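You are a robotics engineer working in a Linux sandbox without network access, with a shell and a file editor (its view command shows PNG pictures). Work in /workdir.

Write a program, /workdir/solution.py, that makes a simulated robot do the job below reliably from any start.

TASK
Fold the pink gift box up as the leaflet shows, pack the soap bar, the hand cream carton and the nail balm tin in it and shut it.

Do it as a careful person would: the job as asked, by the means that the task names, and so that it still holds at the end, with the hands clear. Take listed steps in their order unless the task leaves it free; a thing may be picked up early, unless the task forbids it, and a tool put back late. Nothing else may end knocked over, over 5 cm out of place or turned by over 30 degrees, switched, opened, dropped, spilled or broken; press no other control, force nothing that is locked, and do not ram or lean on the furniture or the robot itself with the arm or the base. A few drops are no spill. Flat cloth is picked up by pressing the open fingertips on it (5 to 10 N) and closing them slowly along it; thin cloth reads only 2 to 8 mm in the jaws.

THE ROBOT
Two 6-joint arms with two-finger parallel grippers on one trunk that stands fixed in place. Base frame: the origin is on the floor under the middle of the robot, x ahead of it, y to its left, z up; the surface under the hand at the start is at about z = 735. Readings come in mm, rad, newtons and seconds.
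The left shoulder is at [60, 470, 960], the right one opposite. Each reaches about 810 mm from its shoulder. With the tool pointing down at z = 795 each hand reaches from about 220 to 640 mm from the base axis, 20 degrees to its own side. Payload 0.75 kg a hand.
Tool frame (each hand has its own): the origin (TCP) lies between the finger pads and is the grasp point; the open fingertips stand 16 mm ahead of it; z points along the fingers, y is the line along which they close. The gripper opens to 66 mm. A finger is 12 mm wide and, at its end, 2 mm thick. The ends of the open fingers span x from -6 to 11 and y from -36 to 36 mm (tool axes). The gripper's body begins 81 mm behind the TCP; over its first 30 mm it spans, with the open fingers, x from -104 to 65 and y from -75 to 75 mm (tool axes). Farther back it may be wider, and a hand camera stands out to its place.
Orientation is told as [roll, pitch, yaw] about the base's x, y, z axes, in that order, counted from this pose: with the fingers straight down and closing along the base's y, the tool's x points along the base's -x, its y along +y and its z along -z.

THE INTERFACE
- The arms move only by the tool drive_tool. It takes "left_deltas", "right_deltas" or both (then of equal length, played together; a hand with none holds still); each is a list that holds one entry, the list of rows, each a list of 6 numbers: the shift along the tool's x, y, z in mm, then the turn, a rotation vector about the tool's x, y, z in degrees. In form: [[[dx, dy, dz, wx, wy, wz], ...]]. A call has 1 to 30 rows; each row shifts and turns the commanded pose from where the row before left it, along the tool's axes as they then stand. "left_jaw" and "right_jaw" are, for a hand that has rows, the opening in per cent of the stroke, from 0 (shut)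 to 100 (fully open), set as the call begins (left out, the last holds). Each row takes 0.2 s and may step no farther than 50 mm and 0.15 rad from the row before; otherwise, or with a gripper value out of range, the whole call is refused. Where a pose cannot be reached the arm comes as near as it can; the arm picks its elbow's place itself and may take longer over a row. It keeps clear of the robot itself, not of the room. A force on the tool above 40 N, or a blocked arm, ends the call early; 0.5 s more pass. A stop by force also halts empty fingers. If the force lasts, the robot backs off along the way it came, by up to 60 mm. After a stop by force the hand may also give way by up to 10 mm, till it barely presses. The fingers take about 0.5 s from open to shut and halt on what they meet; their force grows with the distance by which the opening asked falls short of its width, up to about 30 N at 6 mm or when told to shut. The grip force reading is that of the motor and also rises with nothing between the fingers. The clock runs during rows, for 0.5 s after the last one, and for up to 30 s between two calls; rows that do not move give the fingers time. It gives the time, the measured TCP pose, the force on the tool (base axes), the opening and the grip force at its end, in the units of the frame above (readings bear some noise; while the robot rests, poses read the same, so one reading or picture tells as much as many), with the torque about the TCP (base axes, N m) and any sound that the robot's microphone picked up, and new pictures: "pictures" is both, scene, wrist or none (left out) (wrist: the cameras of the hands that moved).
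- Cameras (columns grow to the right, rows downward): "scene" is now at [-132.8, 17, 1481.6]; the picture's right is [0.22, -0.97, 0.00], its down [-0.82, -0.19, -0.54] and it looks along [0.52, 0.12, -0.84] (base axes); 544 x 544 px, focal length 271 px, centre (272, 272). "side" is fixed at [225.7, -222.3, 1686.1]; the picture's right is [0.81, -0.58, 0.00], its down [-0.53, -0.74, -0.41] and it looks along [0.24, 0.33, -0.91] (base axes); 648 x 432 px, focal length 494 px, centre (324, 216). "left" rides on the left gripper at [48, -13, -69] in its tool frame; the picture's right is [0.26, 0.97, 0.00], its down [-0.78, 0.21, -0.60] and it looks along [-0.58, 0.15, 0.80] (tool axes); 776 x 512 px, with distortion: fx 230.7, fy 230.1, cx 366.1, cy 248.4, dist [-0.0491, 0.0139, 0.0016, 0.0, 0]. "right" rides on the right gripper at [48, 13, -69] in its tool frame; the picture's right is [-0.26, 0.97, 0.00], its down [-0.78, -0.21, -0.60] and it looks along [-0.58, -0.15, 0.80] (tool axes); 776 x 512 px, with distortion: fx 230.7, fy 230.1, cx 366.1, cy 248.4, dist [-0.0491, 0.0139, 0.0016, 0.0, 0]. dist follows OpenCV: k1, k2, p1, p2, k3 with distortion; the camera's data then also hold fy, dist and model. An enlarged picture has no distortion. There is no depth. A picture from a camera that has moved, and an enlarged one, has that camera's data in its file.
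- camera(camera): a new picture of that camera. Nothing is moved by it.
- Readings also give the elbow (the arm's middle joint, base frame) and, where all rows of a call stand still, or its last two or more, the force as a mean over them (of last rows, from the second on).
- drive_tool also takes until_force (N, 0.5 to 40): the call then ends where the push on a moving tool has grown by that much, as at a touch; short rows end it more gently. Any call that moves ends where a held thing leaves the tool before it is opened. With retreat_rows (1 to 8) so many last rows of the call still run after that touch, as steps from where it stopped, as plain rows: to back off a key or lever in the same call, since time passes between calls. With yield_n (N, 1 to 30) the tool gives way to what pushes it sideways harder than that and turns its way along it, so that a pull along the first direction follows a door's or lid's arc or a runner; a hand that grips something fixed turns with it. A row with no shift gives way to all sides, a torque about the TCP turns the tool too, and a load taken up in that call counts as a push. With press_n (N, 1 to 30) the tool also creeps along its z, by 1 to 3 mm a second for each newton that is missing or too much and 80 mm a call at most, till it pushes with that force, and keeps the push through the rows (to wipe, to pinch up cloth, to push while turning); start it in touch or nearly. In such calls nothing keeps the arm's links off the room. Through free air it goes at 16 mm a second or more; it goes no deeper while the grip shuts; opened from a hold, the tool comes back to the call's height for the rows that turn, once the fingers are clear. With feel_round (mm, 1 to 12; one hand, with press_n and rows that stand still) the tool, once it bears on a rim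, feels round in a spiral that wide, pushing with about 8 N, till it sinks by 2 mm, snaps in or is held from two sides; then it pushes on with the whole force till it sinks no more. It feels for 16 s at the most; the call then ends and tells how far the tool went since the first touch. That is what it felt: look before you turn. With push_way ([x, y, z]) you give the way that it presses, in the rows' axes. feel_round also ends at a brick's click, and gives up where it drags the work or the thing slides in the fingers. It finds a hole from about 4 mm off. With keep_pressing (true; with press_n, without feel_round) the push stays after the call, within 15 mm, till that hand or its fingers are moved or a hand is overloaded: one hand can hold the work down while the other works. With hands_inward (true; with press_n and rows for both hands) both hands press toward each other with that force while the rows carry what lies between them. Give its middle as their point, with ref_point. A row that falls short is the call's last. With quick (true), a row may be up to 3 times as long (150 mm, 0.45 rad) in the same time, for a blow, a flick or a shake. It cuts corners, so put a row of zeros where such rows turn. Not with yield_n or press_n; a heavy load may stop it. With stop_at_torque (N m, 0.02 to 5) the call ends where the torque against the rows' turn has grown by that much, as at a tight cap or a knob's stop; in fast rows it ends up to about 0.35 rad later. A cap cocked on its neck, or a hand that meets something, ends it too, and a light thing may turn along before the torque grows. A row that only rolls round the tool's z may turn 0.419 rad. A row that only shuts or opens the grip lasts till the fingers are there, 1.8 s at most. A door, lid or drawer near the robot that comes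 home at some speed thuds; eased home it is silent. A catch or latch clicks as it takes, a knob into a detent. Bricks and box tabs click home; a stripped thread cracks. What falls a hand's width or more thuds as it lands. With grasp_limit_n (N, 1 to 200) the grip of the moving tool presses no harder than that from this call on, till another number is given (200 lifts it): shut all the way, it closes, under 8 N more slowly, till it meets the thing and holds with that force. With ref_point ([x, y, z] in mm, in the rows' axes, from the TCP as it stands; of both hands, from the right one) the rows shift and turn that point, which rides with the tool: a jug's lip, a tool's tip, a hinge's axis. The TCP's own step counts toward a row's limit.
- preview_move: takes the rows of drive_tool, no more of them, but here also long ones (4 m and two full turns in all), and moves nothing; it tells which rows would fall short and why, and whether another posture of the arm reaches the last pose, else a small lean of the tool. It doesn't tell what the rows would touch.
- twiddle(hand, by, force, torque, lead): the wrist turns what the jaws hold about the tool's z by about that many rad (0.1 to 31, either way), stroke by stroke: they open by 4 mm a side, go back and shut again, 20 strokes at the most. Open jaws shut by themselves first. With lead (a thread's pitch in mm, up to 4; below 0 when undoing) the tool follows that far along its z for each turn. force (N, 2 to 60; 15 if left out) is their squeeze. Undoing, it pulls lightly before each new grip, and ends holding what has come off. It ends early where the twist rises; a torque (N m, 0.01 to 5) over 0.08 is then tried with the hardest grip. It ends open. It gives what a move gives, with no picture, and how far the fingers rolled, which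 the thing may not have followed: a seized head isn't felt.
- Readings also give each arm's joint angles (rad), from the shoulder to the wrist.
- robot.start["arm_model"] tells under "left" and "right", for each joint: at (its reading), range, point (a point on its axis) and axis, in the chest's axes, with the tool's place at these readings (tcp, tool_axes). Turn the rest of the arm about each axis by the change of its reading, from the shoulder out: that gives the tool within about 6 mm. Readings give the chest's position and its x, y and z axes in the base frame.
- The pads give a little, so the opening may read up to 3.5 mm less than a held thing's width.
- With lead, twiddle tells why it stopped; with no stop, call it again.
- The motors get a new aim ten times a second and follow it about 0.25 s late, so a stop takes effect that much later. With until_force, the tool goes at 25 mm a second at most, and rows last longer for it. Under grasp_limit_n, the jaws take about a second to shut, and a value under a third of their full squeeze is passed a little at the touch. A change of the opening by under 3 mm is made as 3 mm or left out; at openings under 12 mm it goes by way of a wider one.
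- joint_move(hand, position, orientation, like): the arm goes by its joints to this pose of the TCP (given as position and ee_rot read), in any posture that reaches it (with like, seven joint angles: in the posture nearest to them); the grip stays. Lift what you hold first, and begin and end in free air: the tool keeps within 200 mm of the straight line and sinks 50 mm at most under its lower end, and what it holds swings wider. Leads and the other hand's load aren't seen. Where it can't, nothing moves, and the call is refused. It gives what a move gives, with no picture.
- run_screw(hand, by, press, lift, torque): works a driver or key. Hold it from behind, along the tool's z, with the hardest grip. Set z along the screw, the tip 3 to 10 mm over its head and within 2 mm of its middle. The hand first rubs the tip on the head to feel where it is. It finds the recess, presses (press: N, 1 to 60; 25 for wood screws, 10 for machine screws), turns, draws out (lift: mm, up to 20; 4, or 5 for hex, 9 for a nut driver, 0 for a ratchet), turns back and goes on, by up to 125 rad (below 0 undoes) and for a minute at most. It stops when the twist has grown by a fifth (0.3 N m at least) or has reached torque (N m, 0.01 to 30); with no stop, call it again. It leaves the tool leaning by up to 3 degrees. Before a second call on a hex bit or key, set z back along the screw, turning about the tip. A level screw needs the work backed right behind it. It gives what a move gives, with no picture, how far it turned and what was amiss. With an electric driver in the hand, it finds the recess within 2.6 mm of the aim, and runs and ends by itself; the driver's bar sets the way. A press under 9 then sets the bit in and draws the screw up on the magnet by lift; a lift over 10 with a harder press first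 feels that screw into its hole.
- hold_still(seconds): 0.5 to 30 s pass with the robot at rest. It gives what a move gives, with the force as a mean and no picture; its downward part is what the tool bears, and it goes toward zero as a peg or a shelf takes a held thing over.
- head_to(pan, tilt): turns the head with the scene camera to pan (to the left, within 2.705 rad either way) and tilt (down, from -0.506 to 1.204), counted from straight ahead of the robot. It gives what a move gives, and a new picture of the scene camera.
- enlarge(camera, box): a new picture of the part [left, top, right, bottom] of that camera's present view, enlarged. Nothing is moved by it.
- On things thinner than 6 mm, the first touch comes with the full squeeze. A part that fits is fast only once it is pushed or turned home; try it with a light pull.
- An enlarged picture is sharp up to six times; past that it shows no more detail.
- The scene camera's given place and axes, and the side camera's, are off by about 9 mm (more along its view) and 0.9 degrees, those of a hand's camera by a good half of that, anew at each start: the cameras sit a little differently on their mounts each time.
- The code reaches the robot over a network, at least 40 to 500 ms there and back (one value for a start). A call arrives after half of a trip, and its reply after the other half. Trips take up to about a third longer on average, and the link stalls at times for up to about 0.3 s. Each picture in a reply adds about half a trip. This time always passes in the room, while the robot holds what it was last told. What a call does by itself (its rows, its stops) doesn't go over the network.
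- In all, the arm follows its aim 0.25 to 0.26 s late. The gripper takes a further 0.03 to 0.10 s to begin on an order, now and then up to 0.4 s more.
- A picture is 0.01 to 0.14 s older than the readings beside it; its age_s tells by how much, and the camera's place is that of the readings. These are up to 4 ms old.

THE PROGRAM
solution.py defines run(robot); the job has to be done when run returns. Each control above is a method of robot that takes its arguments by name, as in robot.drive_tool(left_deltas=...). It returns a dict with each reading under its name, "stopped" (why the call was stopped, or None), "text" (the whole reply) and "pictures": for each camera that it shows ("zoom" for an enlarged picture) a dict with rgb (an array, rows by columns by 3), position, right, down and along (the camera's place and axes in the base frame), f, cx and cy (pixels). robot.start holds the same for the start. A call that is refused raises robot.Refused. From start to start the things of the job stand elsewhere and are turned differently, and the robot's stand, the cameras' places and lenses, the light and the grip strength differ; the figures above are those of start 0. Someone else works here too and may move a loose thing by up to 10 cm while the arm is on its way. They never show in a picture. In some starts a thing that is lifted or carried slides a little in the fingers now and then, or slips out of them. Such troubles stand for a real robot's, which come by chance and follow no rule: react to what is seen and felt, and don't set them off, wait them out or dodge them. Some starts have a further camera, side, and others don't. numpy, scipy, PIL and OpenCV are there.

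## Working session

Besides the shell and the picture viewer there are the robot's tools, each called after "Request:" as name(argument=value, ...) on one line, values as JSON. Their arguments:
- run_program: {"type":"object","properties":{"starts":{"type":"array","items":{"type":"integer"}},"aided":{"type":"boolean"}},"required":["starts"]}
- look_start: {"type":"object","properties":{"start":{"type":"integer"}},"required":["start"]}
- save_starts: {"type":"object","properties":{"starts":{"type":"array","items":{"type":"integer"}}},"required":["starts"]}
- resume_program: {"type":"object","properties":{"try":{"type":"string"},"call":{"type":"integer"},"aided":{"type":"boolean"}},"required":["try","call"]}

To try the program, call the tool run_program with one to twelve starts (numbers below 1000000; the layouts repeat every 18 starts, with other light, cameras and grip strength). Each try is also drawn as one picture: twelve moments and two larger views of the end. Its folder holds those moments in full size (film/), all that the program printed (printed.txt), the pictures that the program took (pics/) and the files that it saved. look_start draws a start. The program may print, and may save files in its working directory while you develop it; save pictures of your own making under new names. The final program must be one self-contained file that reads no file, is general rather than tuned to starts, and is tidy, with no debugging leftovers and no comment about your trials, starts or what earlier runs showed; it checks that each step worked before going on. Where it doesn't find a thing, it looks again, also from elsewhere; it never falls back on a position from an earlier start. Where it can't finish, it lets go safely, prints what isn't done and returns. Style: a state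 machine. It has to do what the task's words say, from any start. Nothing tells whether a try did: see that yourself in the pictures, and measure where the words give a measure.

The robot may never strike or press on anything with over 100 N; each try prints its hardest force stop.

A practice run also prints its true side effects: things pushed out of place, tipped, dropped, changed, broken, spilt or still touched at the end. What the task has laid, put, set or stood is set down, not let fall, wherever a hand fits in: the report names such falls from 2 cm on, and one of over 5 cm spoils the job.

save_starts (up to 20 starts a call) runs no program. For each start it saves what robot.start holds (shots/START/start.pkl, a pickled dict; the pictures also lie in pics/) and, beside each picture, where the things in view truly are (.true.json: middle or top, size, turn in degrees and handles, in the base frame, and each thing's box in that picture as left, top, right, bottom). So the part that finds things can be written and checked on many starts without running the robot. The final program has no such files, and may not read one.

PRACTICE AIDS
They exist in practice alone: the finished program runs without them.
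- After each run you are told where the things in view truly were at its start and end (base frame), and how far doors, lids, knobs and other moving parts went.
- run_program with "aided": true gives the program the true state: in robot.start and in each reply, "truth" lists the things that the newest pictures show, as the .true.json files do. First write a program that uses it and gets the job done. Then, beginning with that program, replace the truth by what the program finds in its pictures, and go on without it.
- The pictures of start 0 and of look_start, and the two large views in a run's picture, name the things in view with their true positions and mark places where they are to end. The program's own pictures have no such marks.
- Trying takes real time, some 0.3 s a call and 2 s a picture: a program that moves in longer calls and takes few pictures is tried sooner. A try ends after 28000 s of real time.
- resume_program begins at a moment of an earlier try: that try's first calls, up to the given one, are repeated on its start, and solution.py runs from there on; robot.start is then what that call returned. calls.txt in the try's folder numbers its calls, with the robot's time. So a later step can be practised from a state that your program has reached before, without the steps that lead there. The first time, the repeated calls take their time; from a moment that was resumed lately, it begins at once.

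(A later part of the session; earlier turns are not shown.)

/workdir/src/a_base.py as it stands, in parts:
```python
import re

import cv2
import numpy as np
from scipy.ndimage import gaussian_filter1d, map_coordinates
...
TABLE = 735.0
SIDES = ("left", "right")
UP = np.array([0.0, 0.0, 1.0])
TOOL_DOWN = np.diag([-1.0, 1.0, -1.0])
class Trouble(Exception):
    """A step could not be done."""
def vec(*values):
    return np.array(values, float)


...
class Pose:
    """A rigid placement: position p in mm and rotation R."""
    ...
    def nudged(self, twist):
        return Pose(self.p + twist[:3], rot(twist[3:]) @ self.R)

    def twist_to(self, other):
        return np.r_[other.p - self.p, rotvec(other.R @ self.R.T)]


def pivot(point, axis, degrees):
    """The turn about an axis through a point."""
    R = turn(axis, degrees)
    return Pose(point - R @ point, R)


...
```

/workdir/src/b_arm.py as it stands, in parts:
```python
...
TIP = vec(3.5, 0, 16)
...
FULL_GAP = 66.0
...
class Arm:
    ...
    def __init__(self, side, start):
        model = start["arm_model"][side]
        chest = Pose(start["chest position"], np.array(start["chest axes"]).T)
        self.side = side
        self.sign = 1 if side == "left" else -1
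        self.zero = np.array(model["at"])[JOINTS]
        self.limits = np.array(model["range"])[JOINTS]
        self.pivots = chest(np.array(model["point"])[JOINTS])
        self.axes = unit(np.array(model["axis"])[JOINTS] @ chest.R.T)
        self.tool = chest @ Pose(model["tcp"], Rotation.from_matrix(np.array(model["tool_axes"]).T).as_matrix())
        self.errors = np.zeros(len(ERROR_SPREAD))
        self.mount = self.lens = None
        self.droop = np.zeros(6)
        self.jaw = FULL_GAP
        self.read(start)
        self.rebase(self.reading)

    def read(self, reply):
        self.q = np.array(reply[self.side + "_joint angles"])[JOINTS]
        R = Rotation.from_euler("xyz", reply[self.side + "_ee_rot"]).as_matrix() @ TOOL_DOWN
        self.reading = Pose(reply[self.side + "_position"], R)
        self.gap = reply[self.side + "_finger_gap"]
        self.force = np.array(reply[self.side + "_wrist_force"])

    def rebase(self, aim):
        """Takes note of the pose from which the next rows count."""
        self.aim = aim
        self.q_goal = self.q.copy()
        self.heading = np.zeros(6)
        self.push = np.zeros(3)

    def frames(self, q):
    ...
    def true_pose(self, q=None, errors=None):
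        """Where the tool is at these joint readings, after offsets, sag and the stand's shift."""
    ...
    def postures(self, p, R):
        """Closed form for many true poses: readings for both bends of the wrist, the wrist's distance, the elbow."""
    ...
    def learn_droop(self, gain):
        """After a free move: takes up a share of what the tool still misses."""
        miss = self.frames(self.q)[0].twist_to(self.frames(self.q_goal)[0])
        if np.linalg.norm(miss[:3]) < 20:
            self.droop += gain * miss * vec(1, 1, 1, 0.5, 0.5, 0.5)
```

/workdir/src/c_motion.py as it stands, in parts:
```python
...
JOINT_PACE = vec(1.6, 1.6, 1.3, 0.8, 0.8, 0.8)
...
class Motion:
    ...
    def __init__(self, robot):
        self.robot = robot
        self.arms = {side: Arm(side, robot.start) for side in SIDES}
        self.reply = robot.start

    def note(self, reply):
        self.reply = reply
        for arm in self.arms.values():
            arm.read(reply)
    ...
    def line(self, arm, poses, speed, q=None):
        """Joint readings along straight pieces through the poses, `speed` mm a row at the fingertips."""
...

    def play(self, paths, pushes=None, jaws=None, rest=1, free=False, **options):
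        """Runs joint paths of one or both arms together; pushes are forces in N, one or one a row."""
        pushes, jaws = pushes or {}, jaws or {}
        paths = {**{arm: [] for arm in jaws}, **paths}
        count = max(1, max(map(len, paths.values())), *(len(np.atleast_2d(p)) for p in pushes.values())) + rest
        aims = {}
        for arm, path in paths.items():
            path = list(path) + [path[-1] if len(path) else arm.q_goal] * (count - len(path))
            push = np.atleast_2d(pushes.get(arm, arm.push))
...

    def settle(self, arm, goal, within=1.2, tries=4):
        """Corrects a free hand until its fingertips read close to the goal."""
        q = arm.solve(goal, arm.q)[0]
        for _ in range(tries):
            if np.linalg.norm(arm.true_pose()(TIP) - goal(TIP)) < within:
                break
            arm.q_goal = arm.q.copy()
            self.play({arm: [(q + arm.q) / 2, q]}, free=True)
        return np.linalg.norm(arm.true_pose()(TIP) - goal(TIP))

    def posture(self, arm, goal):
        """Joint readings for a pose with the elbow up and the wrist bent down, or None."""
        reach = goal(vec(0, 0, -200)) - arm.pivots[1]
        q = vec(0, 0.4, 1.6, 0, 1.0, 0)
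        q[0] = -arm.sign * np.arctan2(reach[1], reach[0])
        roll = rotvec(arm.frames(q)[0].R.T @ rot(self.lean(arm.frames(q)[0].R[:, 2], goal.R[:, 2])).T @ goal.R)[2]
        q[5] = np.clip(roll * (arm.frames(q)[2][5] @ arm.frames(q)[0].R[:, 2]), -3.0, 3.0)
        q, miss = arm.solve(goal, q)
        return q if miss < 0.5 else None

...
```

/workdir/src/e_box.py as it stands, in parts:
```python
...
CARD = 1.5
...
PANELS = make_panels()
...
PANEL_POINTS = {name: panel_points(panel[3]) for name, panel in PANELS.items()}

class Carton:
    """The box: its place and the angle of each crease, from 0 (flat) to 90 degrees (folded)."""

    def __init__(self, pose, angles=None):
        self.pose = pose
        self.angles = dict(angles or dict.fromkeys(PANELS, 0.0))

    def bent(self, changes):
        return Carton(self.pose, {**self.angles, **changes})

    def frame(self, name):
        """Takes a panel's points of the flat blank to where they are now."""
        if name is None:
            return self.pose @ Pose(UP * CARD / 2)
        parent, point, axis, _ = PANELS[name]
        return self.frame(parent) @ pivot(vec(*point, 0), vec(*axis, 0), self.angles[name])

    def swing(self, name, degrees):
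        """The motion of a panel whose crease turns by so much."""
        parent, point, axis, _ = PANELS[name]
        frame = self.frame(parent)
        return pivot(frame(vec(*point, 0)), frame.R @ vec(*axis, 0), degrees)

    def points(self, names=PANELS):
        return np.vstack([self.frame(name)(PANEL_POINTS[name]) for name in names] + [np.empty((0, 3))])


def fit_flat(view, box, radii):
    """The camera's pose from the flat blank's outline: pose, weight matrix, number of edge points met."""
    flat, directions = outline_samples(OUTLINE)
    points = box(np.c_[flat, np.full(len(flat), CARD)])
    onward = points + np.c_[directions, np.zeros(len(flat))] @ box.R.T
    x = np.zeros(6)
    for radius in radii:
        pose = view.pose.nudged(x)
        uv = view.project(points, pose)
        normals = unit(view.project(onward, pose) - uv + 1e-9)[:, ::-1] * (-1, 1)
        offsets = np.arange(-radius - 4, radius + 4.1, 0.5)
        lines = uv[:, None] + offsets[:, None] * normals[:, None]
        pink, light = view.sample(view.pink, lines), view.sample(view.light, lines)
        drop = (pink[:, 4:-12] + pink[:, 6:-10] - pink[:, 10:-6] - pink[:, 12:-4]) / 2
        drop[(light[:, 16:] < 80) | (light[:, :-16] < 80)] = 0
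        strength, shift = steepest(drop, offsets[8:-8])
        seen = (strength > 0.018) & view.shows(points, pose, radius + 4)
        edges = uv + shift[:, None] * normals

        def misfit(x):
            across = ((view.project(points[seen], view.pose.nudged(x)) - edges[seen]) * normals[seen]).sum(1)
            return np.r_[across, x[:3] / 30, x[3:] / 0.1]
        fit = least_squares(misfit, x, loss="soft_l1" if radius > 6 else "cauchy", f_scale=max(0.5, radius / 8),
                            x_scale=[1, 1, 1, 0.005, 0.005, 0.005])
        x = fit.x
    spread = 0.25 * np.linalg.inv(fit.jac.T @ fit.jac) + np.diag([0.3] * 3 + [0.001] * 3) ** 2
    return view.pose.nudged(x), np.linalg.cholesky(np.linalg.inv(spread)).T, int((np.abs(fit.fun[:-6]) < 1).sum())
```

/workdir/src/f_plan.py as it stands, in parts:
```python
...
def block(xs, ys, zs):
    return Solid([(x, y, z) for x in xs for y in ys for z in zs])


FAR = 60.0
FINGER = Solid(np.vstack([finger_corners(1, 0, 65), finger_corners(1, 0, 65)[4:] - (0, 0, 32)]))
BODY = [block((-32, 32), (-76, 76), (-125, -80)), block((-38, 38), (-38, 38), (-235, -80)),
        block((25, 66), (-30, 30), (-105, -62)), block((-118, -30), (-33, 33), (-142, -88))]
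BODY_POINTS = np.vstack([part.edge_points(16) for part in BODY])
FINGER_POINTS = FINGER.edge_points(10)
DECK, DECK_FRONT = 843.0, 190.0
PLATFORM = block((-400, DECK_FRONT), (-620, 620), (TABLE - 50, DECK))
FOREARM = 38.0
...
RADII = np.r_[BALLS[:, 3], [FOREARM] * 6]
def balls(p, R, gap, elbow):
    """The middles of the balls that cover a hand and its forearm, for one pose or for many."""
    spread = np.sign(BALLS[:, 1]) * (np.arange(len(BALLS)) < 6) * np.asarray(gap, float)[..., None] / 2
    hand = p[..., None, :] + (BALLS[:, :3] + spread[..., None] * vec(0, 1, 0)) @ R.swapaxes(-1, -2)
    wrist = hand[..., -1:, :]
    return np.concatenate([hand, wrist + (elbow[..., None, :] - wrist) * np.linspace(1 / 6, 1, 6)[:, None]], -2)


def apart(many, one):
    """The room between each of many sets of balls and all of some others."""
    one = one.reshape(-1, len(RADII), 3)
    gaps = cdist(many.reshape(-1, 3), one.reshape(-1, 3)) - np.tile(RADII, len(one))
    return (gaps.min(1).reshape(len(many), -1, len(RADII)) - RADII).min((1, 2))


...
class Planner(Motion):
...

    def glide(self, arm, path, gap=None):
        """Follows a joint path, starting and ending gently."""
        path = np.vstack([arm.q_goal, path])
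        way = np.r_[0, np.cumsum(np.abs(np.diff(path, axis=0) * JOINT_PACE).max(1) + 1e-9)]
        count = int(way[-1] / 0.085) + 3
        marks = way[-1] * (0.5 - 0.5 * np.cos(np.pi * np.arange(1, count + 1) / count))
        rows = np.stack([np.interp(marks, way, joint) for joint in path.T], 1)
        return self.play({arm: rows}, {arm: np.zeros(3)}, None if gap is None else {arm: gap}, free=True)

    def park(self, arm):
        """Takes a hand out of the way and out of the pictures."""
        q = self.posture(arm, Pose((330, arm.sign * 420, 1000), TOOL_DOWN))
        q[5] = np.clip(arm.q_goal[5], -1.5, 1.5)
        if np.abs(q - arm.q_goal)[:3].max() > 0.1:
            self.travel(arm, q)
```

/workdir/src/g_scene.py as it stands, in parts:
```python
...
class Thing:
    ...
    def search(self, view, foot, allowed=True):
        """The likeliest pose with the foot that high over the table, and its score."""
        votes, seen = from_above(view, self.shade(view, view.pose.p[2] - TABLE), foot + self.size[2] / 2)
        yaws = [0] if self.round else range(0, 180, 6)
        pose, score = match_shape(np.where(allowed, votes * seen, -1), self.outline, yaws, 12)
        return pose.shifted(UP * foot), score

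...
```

View /workdir/tmp/a.png

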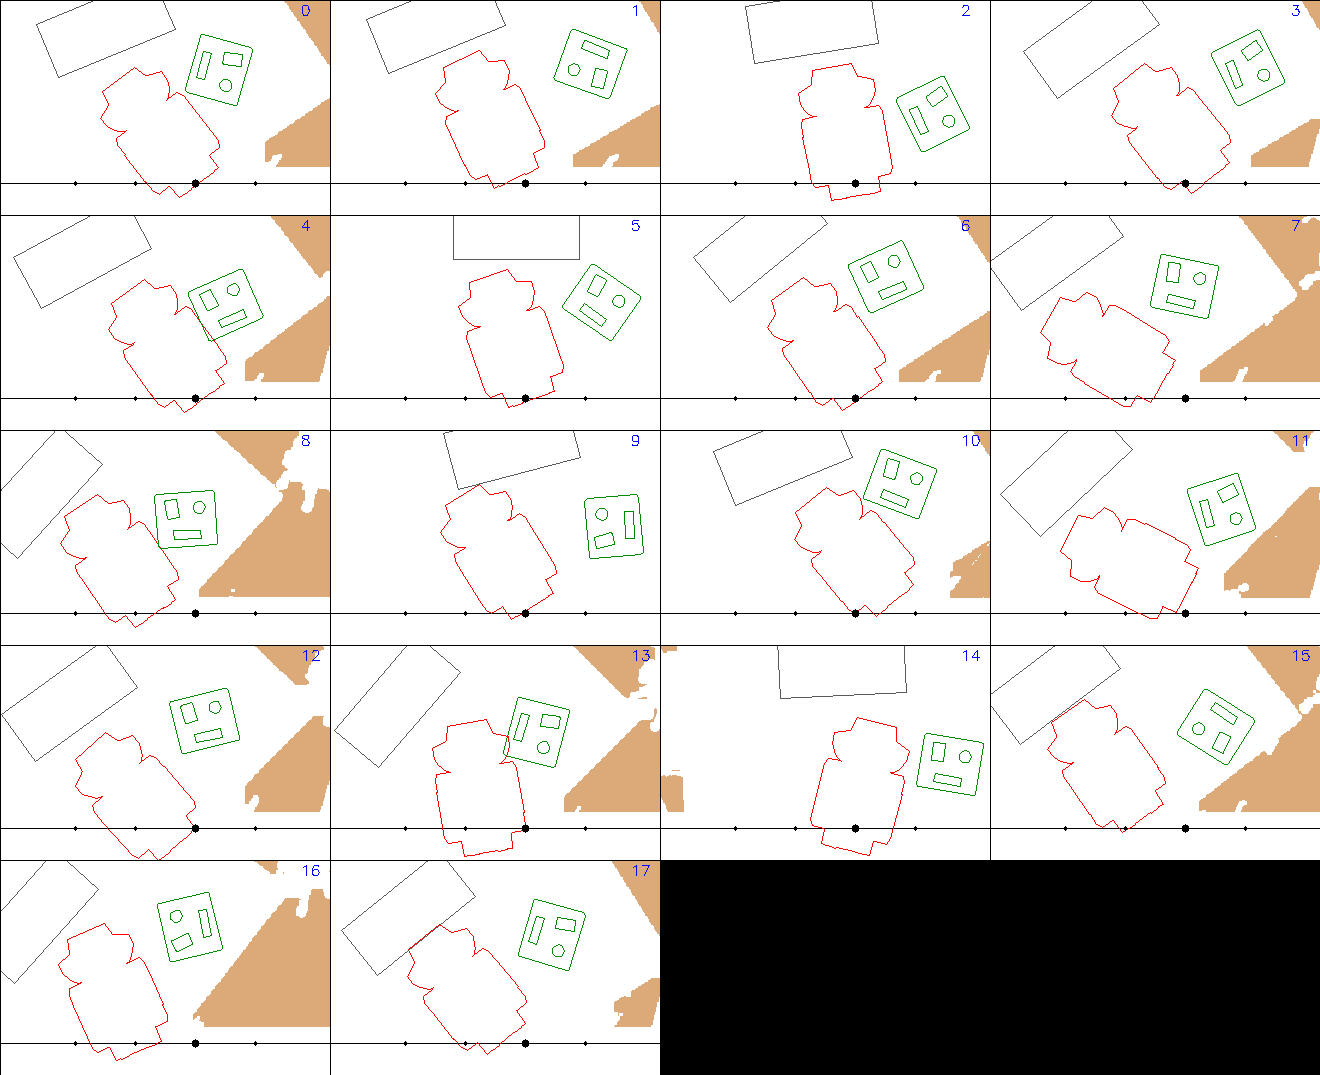

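```bash
cd /workdir && cp -r src old/src1 && python3 - <<'E'
f='src/f_plan.py'; s=open(f).read()
head=s[:s.index('def apart(many, one)')]
head=head.replace("""DECK, DECK_FRONT = 843.0, 190.0
PLATFORM = block((-400, DECK_FRONT), (-620, 620), (TABLE - 50, DECK))""","""DECK, DECK_FRONT = 843.0, 190.0
PLATFORM = block((-400, DECK_FRONT), (-620, 620), (DECK - 60, DECK))""")
glide=s[s.index('    def glide('):]
body='''def apart(one, other):
    """The room between two arms, each given by one or more sets of balls."""
    gaps = cdist(one.reshape(-1, 3), other.reshape(-1, 3)) - np.resize(RADII, other.size // 3)
    return (gaps.min(1) - np.resize(RADII, one.size // 3)).min()


@lru_cache(None)
def hand_points(gap):
    finger = FINGER_POINTS + (0, gap / 2, 0)
    return np.vstack([finger, finger * (1, -1, 1), BODY_POINTS])


def hand_distance(pose, gap, points, fingers=True):
    """How far points are from the hand's body and, if asked, from its fingers."""
    local = (points - pose.p) @ pose.R
    local[:, 1] = np.abs(local[:, 1])
    local = local[(np.abs(local - (-25, 0, -110)) < (125, 105, 155)).all(1)]
    distance = min(part.distance(local) for part in BODY)
    return min(distance, FINGER.distance(local - (0, gap / 2, 0))) if fingers else distance


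class Stage:
    """A moment of a move: all points that the hand's body has to miss, and those that its fingers have to miss too."""

    def __init__(self, everything, shunned=None):
        self.everything = everything
        self.shunned = everything if shunned is None else shunned

    @classmethod
    def of(cls, carton, touch=()):
        return cls(carton.points(), carton.points([name for name in PANELS if name not in touch]))

    def room(self, pose, gap):
        return min(hand_distance(pose, gap, self.shunned) * 2 - 2, hand_distance(pose, gap, self.everything, False) - 4)


class Way:
    """One way to do a move: for each stage a tool pose in the box frame and a gap of the jaws."""

    def __init__(self, poses, gaps, effort=0.0, **details):
        self.poses, self.gaps, self.effort = poses, np.broadcast_to(gaps, len(poses)), effort
        self.__dict__.update(details)


class Move:
    """Something for a hand to do. Helpers are moves of the other hand, each with the stages it goes along with."""

    def __init__(self, what, ways, stages, helpers=(), sides=SIDES):
        self.what, self.ways, self.stages, self.helpers, self.sides = what, ways, stages, helpers, sides
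        self.p = np.array([[pose.p for pose in way.poses] for way in ways])
        self.R = np.array([[pose.R for pose in way.poses] for way in ways])
        self.gaps, self.efforts = np.array([way.gaps for way in ways]), np.array([way.effort for way in ways])
        points = np.array([stage.everything for stage in stages])
        self.swept = points[:, np.ptp(points, axis=0).max(1) > 1].reshape(-1, 3)[::2]
        self.rooms = {}

    def room(self, way):
        """A way's least spare room from the box and the table; the fingers may come closer than the rest."""
        if way not in self.rooms:
            self.rooms[way] = min(min(pose(BODY_POINTS)[:, 2].min() - 6, stage.room(pose, gap))
                                  for pose, gap, stage in zip(way.poses, way.gaps, self.stages))
        return self.rooms[way]


class Plan:
    """A way of a move, taken by one arm with the box at a given place."""

    def __init__(self, arm, move, way, place, path, elbows, cost):
        self.arm, self.move, self.way, self.place, self.path, self.elbows, self.cost = arm, move, way, place, path, elbows, cost
        self.tightness = None

    @property
    def poses(self):
        return [self.place @ pose for pose in self.way.poses]

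    @cached_property
    def bulk(self):
        poses = self.poses
        return balls(np.array([pose.p for pose in poses]), np.array([pose.R for pose in poses]), self.way.gaps, self.elbows)


class Planner(Motion):
    """Picks postures that reach well and keep clear, and travels between them."""

    def __init__(self, robot):
        super().__init__(robot)
        self.carton = None
        self.fixtures = {"platform": PLATFORM}

    def other(self, arm):
        return self.arms["right" if arm.side == "left" else "left"]

    def free(self, points):
        """How far points are from all that stands about, the box apart."""
        return min(fixture.distance(points) for fixture in self.fixtures.values())

    def clearance(self, pose, gap, bulk, box_points):
        """The hand's and the forearm's spare room from what stands about, and the forearm's from the box."""
        forearm = bulk[-7:]
        return min(self.free(pose(hand_points(round(gap)))) - 6, self.free(forearm) - FOREARM + 5,
                   cdist(forearm, box_points).min(initial=2 * FAR) - FOREARM)

    def bulk(self, arm, q=None, gap=None):
        q = arm.q if q is None else q
        pose = arm.true_pose(q)
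        return balls(pose.p, pose.R, arm.gap if gap is None else gap, arm.frames(q)[1][2])

    @staticmethod
    def reach(move, place, arm):
        """For each way: its cost with that of stretching and of a straight wrist, its joint path and the elbow's."""
        q, span, elbows = arm.postures(place(move.p), place.R @ move.R)
        q = np.unwrap(q, axis=2)
        spare = np.minimum(q - arm.limits[:, 0], arm.limits[:, 1] - q).min((2, 3))
        bend = np.abs(q[..., 4]).min(2)
        twist = np.abs(np.diff(q[..., 3], axis=2)).sum(2)
        cost = (np.maximum(0, span.max(1) - 540) / 25) ** 2 + (np.maximum(0, 0.65 - bend) / 0.2) ** 2 + 0.6 * twist \\
            + 0.25 * np.abs(q[..., 3]).max(2) ** 2 + 0.5 * (q[..., 0, 4] < 0) + np.maximum(0, 0.4 - spare) * 4
        cost[(spare < 0.1) | (bend < 0.22) | (span.max(1) > 592)] = np.inf
        return cost.min(0) + move.efforts, q[cost.argmin(0), np.arange(len(move.ways))], elbows

    def rank(self, move, place, arm):
        """An arm's plans for a move, cheapest first."""
        costs, paths, elbows = self.reach(move, place, arm)
        return [Plan(arm, move, move.ways[i], place, paths[i], elbows[i], costs[i])
                for i in np.argsort(costs)[:np.isfinite(costs).sum()] if move.rooms.get(move.ways[i], 0) >= 0]

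    def tightness(self, plan):
        """What it costs that a plan passes close to things; no price will do if it meets one."""
        if plan.tightness is None:
            room = plan.move.room(plan.way)
            for i, stage in enumerate(plan.move.stages):
                if room >= 0:
                    pose, box_points = plan.place @ plan.way.poses[i], plan.place(stage.everything[::8])
                    room = min(room, self.clearance(pose, plan.way.gaps[i], plan.bulk[i], box_points))
            plan.tightness = np.inf if room < 0 else (max(0, 14 - room) / 7) ** 2
        return plan.tightness

    def best(self, plans, beside, limit=np.inf):
        """The cheapest of ranked plans that keeps clear of everything, the other arm's bulk included: cost and plan."""
        best = None
        for plan in plans:
            if plan.cost >= limit:
                break
            room = apart(plan.bulk, beside) if plan.tightness != np.inf else 0
            cost = plan.cost + (np.inf if room < 8 else (max(0, 40 - room) / 16) ** 2)
            if cost < limit and cost + self.tightness(plan) < limit:
                limit, best = cost + plan.tightness, plan
        return limit if best else np.inf, best

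    def team(self, move, place, limit=40.0):
        """The cheapest plans for a move and its helpers with the box at a place: cost and plans."""
        squeeze = (max(0, 8 - self.free(place(move.swept))) / 2.5) ** 2
        best = []
        for arm in (self.arms[side] for side in move.sides):
            helps = None
            works = (work for work in self.rank(move, place, arm)
                     if squeeze + work.cost < limit and squeeze + work.cost + self.tightness(work) < limit)
            for work in islice(works, 16):
                helps = helps or [self.rank(helper, place, self.other(arm)) for helper, _ in move.helpers]
                cost, plans = squeeze + work.cost + work.tightness, [work]
                for ranked, (_, stages) in zip(helps, move.helpers):
                    extra, plan = self.best(ranked, work.bulk[stages], (limit - cost) / 0.6)
                    cost, plans = cost + 0.6 * extra, plans + [plan]
                if cost < limit:
                    limit, best = cost, plans
        return limit if best else np.inf, best

    def travel(self, arm, q, gap=None, load=()):
        """Goes to a posture by the joints, as high as it takes; `load` has a held thing's points in the tool frame."""
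        stage = Stage(self.carton.points() if self.carton else np.empty((0, 3)))
        other, widest = self.bulk(self.other(arm)), max(arm.gap, gap or 0)

        def room(q):
            pose, bulk = arm.true_pose(q), self.bulk(arm, q, widest)
            rooms = [self.clearance(pose, widest, bulk, stage.everything[::6]), stage.room(pose, widest),
                     apart(bulk, other) - 5, pose(hand_points(round(widest)))[:, 2].min() - TABLE - 8]
            if len(load):
                rooms += [cdist(pose(load), stage.everything).min() - 8, self.free(pose(load)) - 5]
            return min(rooms)

        def raised(q, height):
            return q - vec(0, height / max(300, np.linalg.norm(arm.frames(q)[0].p - arm.pivots[1])), 0, 0, 0, 0)
        start, best = arm.q_goal, (-np.inf, None)
        wanted = min(25, room(start) - 1, room(q) - 1)
        for first, last in ((0, 0), (40, 40), (0, 90), (90, 0), (90, 90), (160, 60), (60, 160), (160, 160), (250, 250)):
            corners = [start, raised(start, first), raised(q, last), q]
            path = np.vstack([np.linspace(a, b, 2 + int(np.abs((b - a) * JOINT_PACE).max() / 0.06))[1:]
                              for a, b in zip(corners, corners[1:]) if (a != b).any()] + [q])
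            best = max(best, (min(map(room, path)), path), key=lambda way: way[0])
            if best[0] >= wanted:
                break
        if best[0] < min(wanted, 0) - 3:
            raise Trouble(f"the {arm.side} hand finds no free way")
        self.glide(arm, best[1], gap)

'''
glide=glide.replace("        return self.play({arm: rows}","        self.play({arm: rows}")
open(f,'w').write(head+body+glide)

f='src/a_base.py'; s=open(f).read()
s=s.replace("import re\n","import re\nfrom functools import cached_property, lru_cache\nfrom itertools import islice, product\n"); open(f,'w').write(s)

f='src/e_box.py'; s=open(f).read()
a=s.index('class Carton'); b=s.index('def fit_flat')
s=s[:a]+'''class Carton:
    """The box: its place and the angle of each crease, from 0 (flat) to 90 degrees (folded).

    The floor's angle is that by which the box is rocked back onto its lid."""

    def __init__(self, pose, angles=None):
        self.pose = pose
        self.angles = dict(angles or dict.fromkeys(PANELS, 0.0))
        self.frames = {None: pose @ Pose(UP * CARD / 2)}

    def bent(self, changes):
        return Carton(self.pose, {**self.angles, **changes})

    def at(self, pose):
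        return Carton(pose, self.angles)

    def frame(self, name):
        """Takes a panel's points of the flat blank to where they are now."""
        if name not in self.frames:
            parent, point, axis, _ = PANELS[name]
            self.frames[name] = self.frame(parent) @ pivot(vec(*point, 0), vec(*axis, 0), self.angles[name])
        return self.frames[name]

    def points(self, names=PANELS):
        return np.vstack([self.frame(name)(PANEL_POINTS[name]) for name in names])


'''+s[b:]
open(f,'w').write(s)

f='src/c_motion.py'; s=open(f).read()
a=s.index('    def play('); b=s.index('    def settle(')
s=s[:a]+'''    def play(self, arm, path, push=None, jaw=None, rest=1, free=False, **options):
        """Runs a joint path; `push` is a force in N, or one for each row. A free move teaches how the arm droops."""
        pushes = np.atleast_2d(arm.push if push is None else push)
        count = max(len(path), len(pushes)) + rest
        path = list(path) + [path[-1] if len(path) else arm.q_goal] * (count - len(path))
        aims = arm.aims(path, np.vstack([pushes, np.repeat(pushes[-1:], count - len(pushes), 0)]))
        if jaw is not None:
            options[arm.side + "_jaw"] = float(np.clip(100 * jaw / FULL_GAP, 0, 100))
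        while aims:
            rows, marks = self.rows(arm, aims)
            reply = self.note(self.robot.drive_tool(**{arm.side + "_deltas": [rows]}, **options))
            halt = reply["stopped"] or ("out of reach" in reply["text"] and "a pose was out of reach")
            if halt and "left the tool" not in halt:
                arm.rebase(arm.reading)
                raise Trouble(f"the {arm.side} hand was stopped: {halt}")
            if halt:
                row = re.search(r"row (\\d+)", halt)
                marks = [0] + marks[:int(row.group(1)) - 1] if row else marks
                arm.aim = arm.reading
                if arm.laden:
                    arm.rebase(arm.reading)
                    raise Trouble(f"the {arm.side} hand has lost its load")
            aims = aims[marks[-1]:]
        if free and not arm.push.any():
            arm.learn_droop(0.5)

    @staticmethod
    def rows(arm, aims):
        """One call's rows toward the aims, and how many aims are reached after each row."""
        rows, marks, done = [], [], 0
        while len(rows) < 30 and done < len(aims):
            step, back = arm.aim.twist_to(aims[done]), arm.aim.R.T
            parts = 1 + int(max(np.linalg.norm(step[:3]) / 48, np.linalg.norm(step[3:]) / 0.145))
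            rows.append((np.r_[back @ step[:3], np.degrees(back @ step[3:])] / parts).tolist())
            arm.aim = arm.aim.nudged(step / parts)
            done += parts == 1
            marks.append(done)
        return rows, marks

    def move(self, arm, *poses, speed=20, free=False, **options):
        """Moves the tool in straight pieces through the poses."""
        path = self.line(arm, poses, speed)
        if free and path and speed > 8:
            last = path[-2] if len(path) > 1 else arm.q_goal
            path[-1:] = [last + (path[-1] - last) * share for share in (0.55, 0.85, 1.0)]
        self.play(arm, path, free=free, **options)

    def press(self, arm, force):
        self.play(arm, [], np.linspace(arm.push, -force * UP, 3))

    def wait(self, seconds):
        self.note(self.robot.hold_still(seconds=seconds))

'''+s[b:]
s=s.replace("self.play({arm: [(q + arm.q) / 2, q]}, free=True)\n        return np.linalg.norm(arm.true_pose()(TIP) - goal(TIP))","self.play(arm, [(q + arm.q) / 2, q], free=True)")
s=s[:s.index('\n    def posture(')]
s=s.replace('''        self.reply = robot.start

    def note(self, reply):
        self.reply = reply
''','''        self.clicks = 0

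    def note(self, reply):
        self.clicks += str(reply.get("heard", "")).count("click")
''')
open(f,'w').write(s)
f='src/f_plan.py'; s=open(f).read()
s=s.replace("self.play({arm: rows}, {arm: np.zeros(3)}, None if gap is None else {arm: gap}, free=True)","self.play(arm, rows, np.zeros(3), gap, free=True)")
s=s.replace("q = self.posture(arm, Pose((330, arm.sign * 420, 1000), TOOL_DOWN))","q = arm.postures(vec(330, arm.sign * 420, 1000), TOOL_DOWN)[0][0]")
open(f,'w').write(s)
f='src/b_arm.py'; s=open(f).read()
s=s.replace("        self.jaw = FULL_GAP\n","        self.laden = False\n"); open(f,'w').write(s)
E
grep -h -A1 -E "SOUND|click" runs/02[89]*/out.txt runs/040*/out.txt | head; grep -rh "left the tool" runs/*/out.txt runs/*/printed.txt | head -2; cut -c1-170 runs/029_start5/out.txt | sed -E 's/(lef|rig|lfe|lbe|rfe|rbe)=(8[4-9]|9[0-2]) ?//g' | tail -42
```

```text
HALT stopped in row 4 (right hand): the held thing left the tool; the commanded pose is now the measured one []
HALT stopped in row 2 (right hand): the held thing left the tool; the commanded pose is now the measured one []
pinned [-0.3  0.   7.4]
held | moved [ 0.2 -0. ] -0.1 tilt 0 fro=90 rim=87 inn=92 bac=34 
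left wing left {'cost': 2.3, 'room': 6.1, 'pitch': 10.0, 'flip': 1.0} q [ 0.6  0.7  1.2  0.2  1.2 -0.9] [ 0.9  0.5  1.5 -0.   1.2  1. ]
apart [116.8]
lifted [-115.6   53.3  126.9] [ 2.8  2.5 -0.9] 44.0 0.1
 | ([306.0, 6.0, 736.0], -87.0, 0) fro=90 rim=87 inn=92 lid=6 lw=3 
clamped [-117.9   71.7  133.3] [-1.2 -2.7 -1.6] 0.8 20.1
 | ([302.0, 8.0, 738.0], -84.0, 1) fro=90 rim=87 inn=92 bac=78 lid=5 lw=-3 
top [-58.3  63.1 137. ] [-5.8 -2.1  0.6] 1.6 19.8
 | ([301.0, 8.0, 740.0], -84.0, 2) fro=90 rim=87 inn=92 bac=75 lid=4 fla=-20 lw=146 
left wing | moved [-1.4 -6.4] 4.4 tilt 2 fro=90 rim=87 inn=92 bac=32 lw=86 
planning 0.0 0.4 cost 4.395224663288212
pin left {'cost': 2.3, 'room': 7.6, 'x': -86.0, 'y': 10.0, 'lean': 60.0, 'az': 0.0, 'yaw': 180.0} q [ 0.7  0.5  2.3 -0.9 -0.8  1.9] [ 0.7  0.5  2.3 -0.8 -0.8  1.9]
pinned [-2.1  1.2  8.6]
held | moved [0.8 0.1] -0.1 tilt 0 fro=90 rim=87 inn=92 bac=31 lw=86 
right wing right {'cost': 3.3, 'room': 6.7, 'pitch': 10.0, 'flip': -1.0} q [ 0.7  0.8  0.9  0.1  1.2 -1. ] [ 1.   0.5  1.4 -0.1  1.2  1. ]
apart [106.3]
lifted [115.5  54.  127.9] [-3.   3.6 -0.6] 44.8 0.1
 | ([300.0, 5.0, 736.0], -84.0, 0) fro=90 rim=87 inn=92 bac=80 lid=5 fla=-8 lw=86 rw=3
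clamped [114.9  72.1 134.3] [ 0.5 -4.  -1.3] 0.8 20.1
 | ([298.0, 3.0, 739.0], -86.0, 2) fro=90 rim=87 inn=92 bac=81 lid=3 fla=-8 lw=86 rw=-3
top [ 58.9  63.4 135.8] [ 4.8 -2.2 -0.5] 1.6 19.7
 | ([293.0, 3.0, 740.0], -89.0, 3) fro=90 rim=87 inn=92 bac=75 lid=3 fla=-19 lw=86 rw=146
right wing | moved [ 0.1 -7.5] -5.4 tilt 3 fro=90 rim=87 inn=92 bac=33 lw=86 rw=85
planning 0.0 0.4 cost 12.136982163791707
flap (kept) right {'cost': 11.1, 'room': 11.3, 'x': 35.0, 'pitch': -40.0, 'flip': -1.0} q [ 0.6  0.8  1.  -2.5 -1.   1.9] [ 0.6  0.7  1.3 -2.5 -0.9  1.8]
clamped [ 36.  114.1 185.7] [ 3.4 -1.4  0.8] 0.8 19.7
 | ([293.0, 4.0, 737.0], -89.0, 1) fro=90 rim=87 inn=92 bac=70 lid=5 lw=86 rw=85
top [ 33.8 183.3 109.6] [0.6 1.2 2. ] 1.2 20.2
 | ([294.0, 5.0, 737.0], -88.0, 1) fro=90 rim=87 inn=92 bac=30 lid=3 fla=100 lw=86 rw=85
flap bent | moved [-1.1  0.3] 0.3 tilt 0 fro=90 rim=87 inn=92 bac=32 fla=51 lw=86 rw=85
planning 0.1 0.4 cost 4.981183155713224
roll flap (kept) right {'cost': 4.8, 'room': 5.4, 'x': 35.0, 'pitch': 40.0, 'flip': 1.0} q [ 0.6  0.9  1.   0.6  1.  -1.2] [ 0.8  0.4  1.7  0.8  0.6 -1.3]
4 [ 33.3  53.6 193.3] [-3.   1.9 -0.5] 20.0 0.3
 | ([294.0, 6.0, 736.0], -89.0, 0) fro=90 rim=87 inn=92 bac=72 lid=5 fla=61 lw=86 rw=85
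5 [ 32.8  40.8 174.7] [0.  0.4 1.3] 48.0 0.6
 | ([294.0, 6.0, 736.0], -89.0, 0) fro=90 rim=87 inn=92 bac=68 lid=6 fla=78 lw=86 rw=85
7 [ 33.3  49.9 154.3] [1.1 1.5 4.4] 32.4 0.9
 | ([294.0, 6.0, 736.0], -89.0, 0) fro=90 rim=87 inn=92 bac=48 lid=50 fla=42 lw=86 rw=85
9 [ 32.9  64.4 142.4] [ 2.5 -1.6  1.6] 12.0 0.7
 | ([294.0, 6.0, 736.0], -89.0, 0) fro=90 rim=87 inn=92 bac=35 lid=71 lw=86 rw=85
flap rolled | moved [0.  0.1] 0.1 tilt 0 fro=90 rim=87 inn=92 bac=42 lid=39 fla=19 lw=86 rw=85
```

```bash
cd /workdir; ls; ls src dev old tmp | head -150; wc -l src/*.py dev/*.py; cat mk.sh lg.sh
```

```text
__pycache__
dev
lg.sh
mk.sh
old
pics
runs
sheet.py
shots
solution.py
src
start0
tmp
dev:
devkit.py
e1.py
e2.py
fake.py
kin.py
lib0.py
prim.py

old:
devkit.py
fake.py
prim.py
src1

src:
a_base.py
b_arm.py
c_motion.py
d_finger.py
e_box.py
f_plan.py
g_scene.py
k_watch.py

tmp:
H.npy
a.png
an1.py
an2.py
an3.py
an4.py
an5.py
an6.py
an7.py
b.png
c1.py
chk.py
env.py
fing.py
flat.py
lay.py
lay2.py
lay3.py
layouts.pkl
m0.png
m1.png
poses.npy
t1.py
t2.py
t3.py
truth.py
views.pkl
viz.py
  155 src/a_base.py
  142 src/b_arm.py
  102 src/c_motion.py
   53 src/d_finger.py
  131 src/e_box.py
  258 src/f_plan.py
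  151 src/g_scene.py
  108 src/k_watch.py
   43 dev/devkit.py
   15 dev/e1.py
    8 dev/e2.py
   18 dev/fake.py
   34 dev/kin.py
   51 dev/lib0.py
  526 dev/prim.py
 1795 total
#!/bin/bash
# mk.sh experiment.py [checkpoint.pkl]
cat src/[a-z]_*.py dev/devkit.py $1 > solution.py
if [ -n "$2" ]; then python3 -c "
import base64,sys,re
f='$2'; n=re.search(r'_(\d+)\.pkl',f).group(1)
print('CK=',base64.b64encode(open(f,'rb').read())); print('CKN=',n); print(f,'call',n,file=sys.stderr)" >> solution.py; fi
python3 -m py_compile solution.py
cut -c1-200 $(ls -d /workdir/runs/*|tail -1)/out.txt | sed -E 's/(fro|rim|inn|lef|rig|lfe|lbe|rfe|rbe)=(8[6-9]|9[0-2]) ?//g'
```

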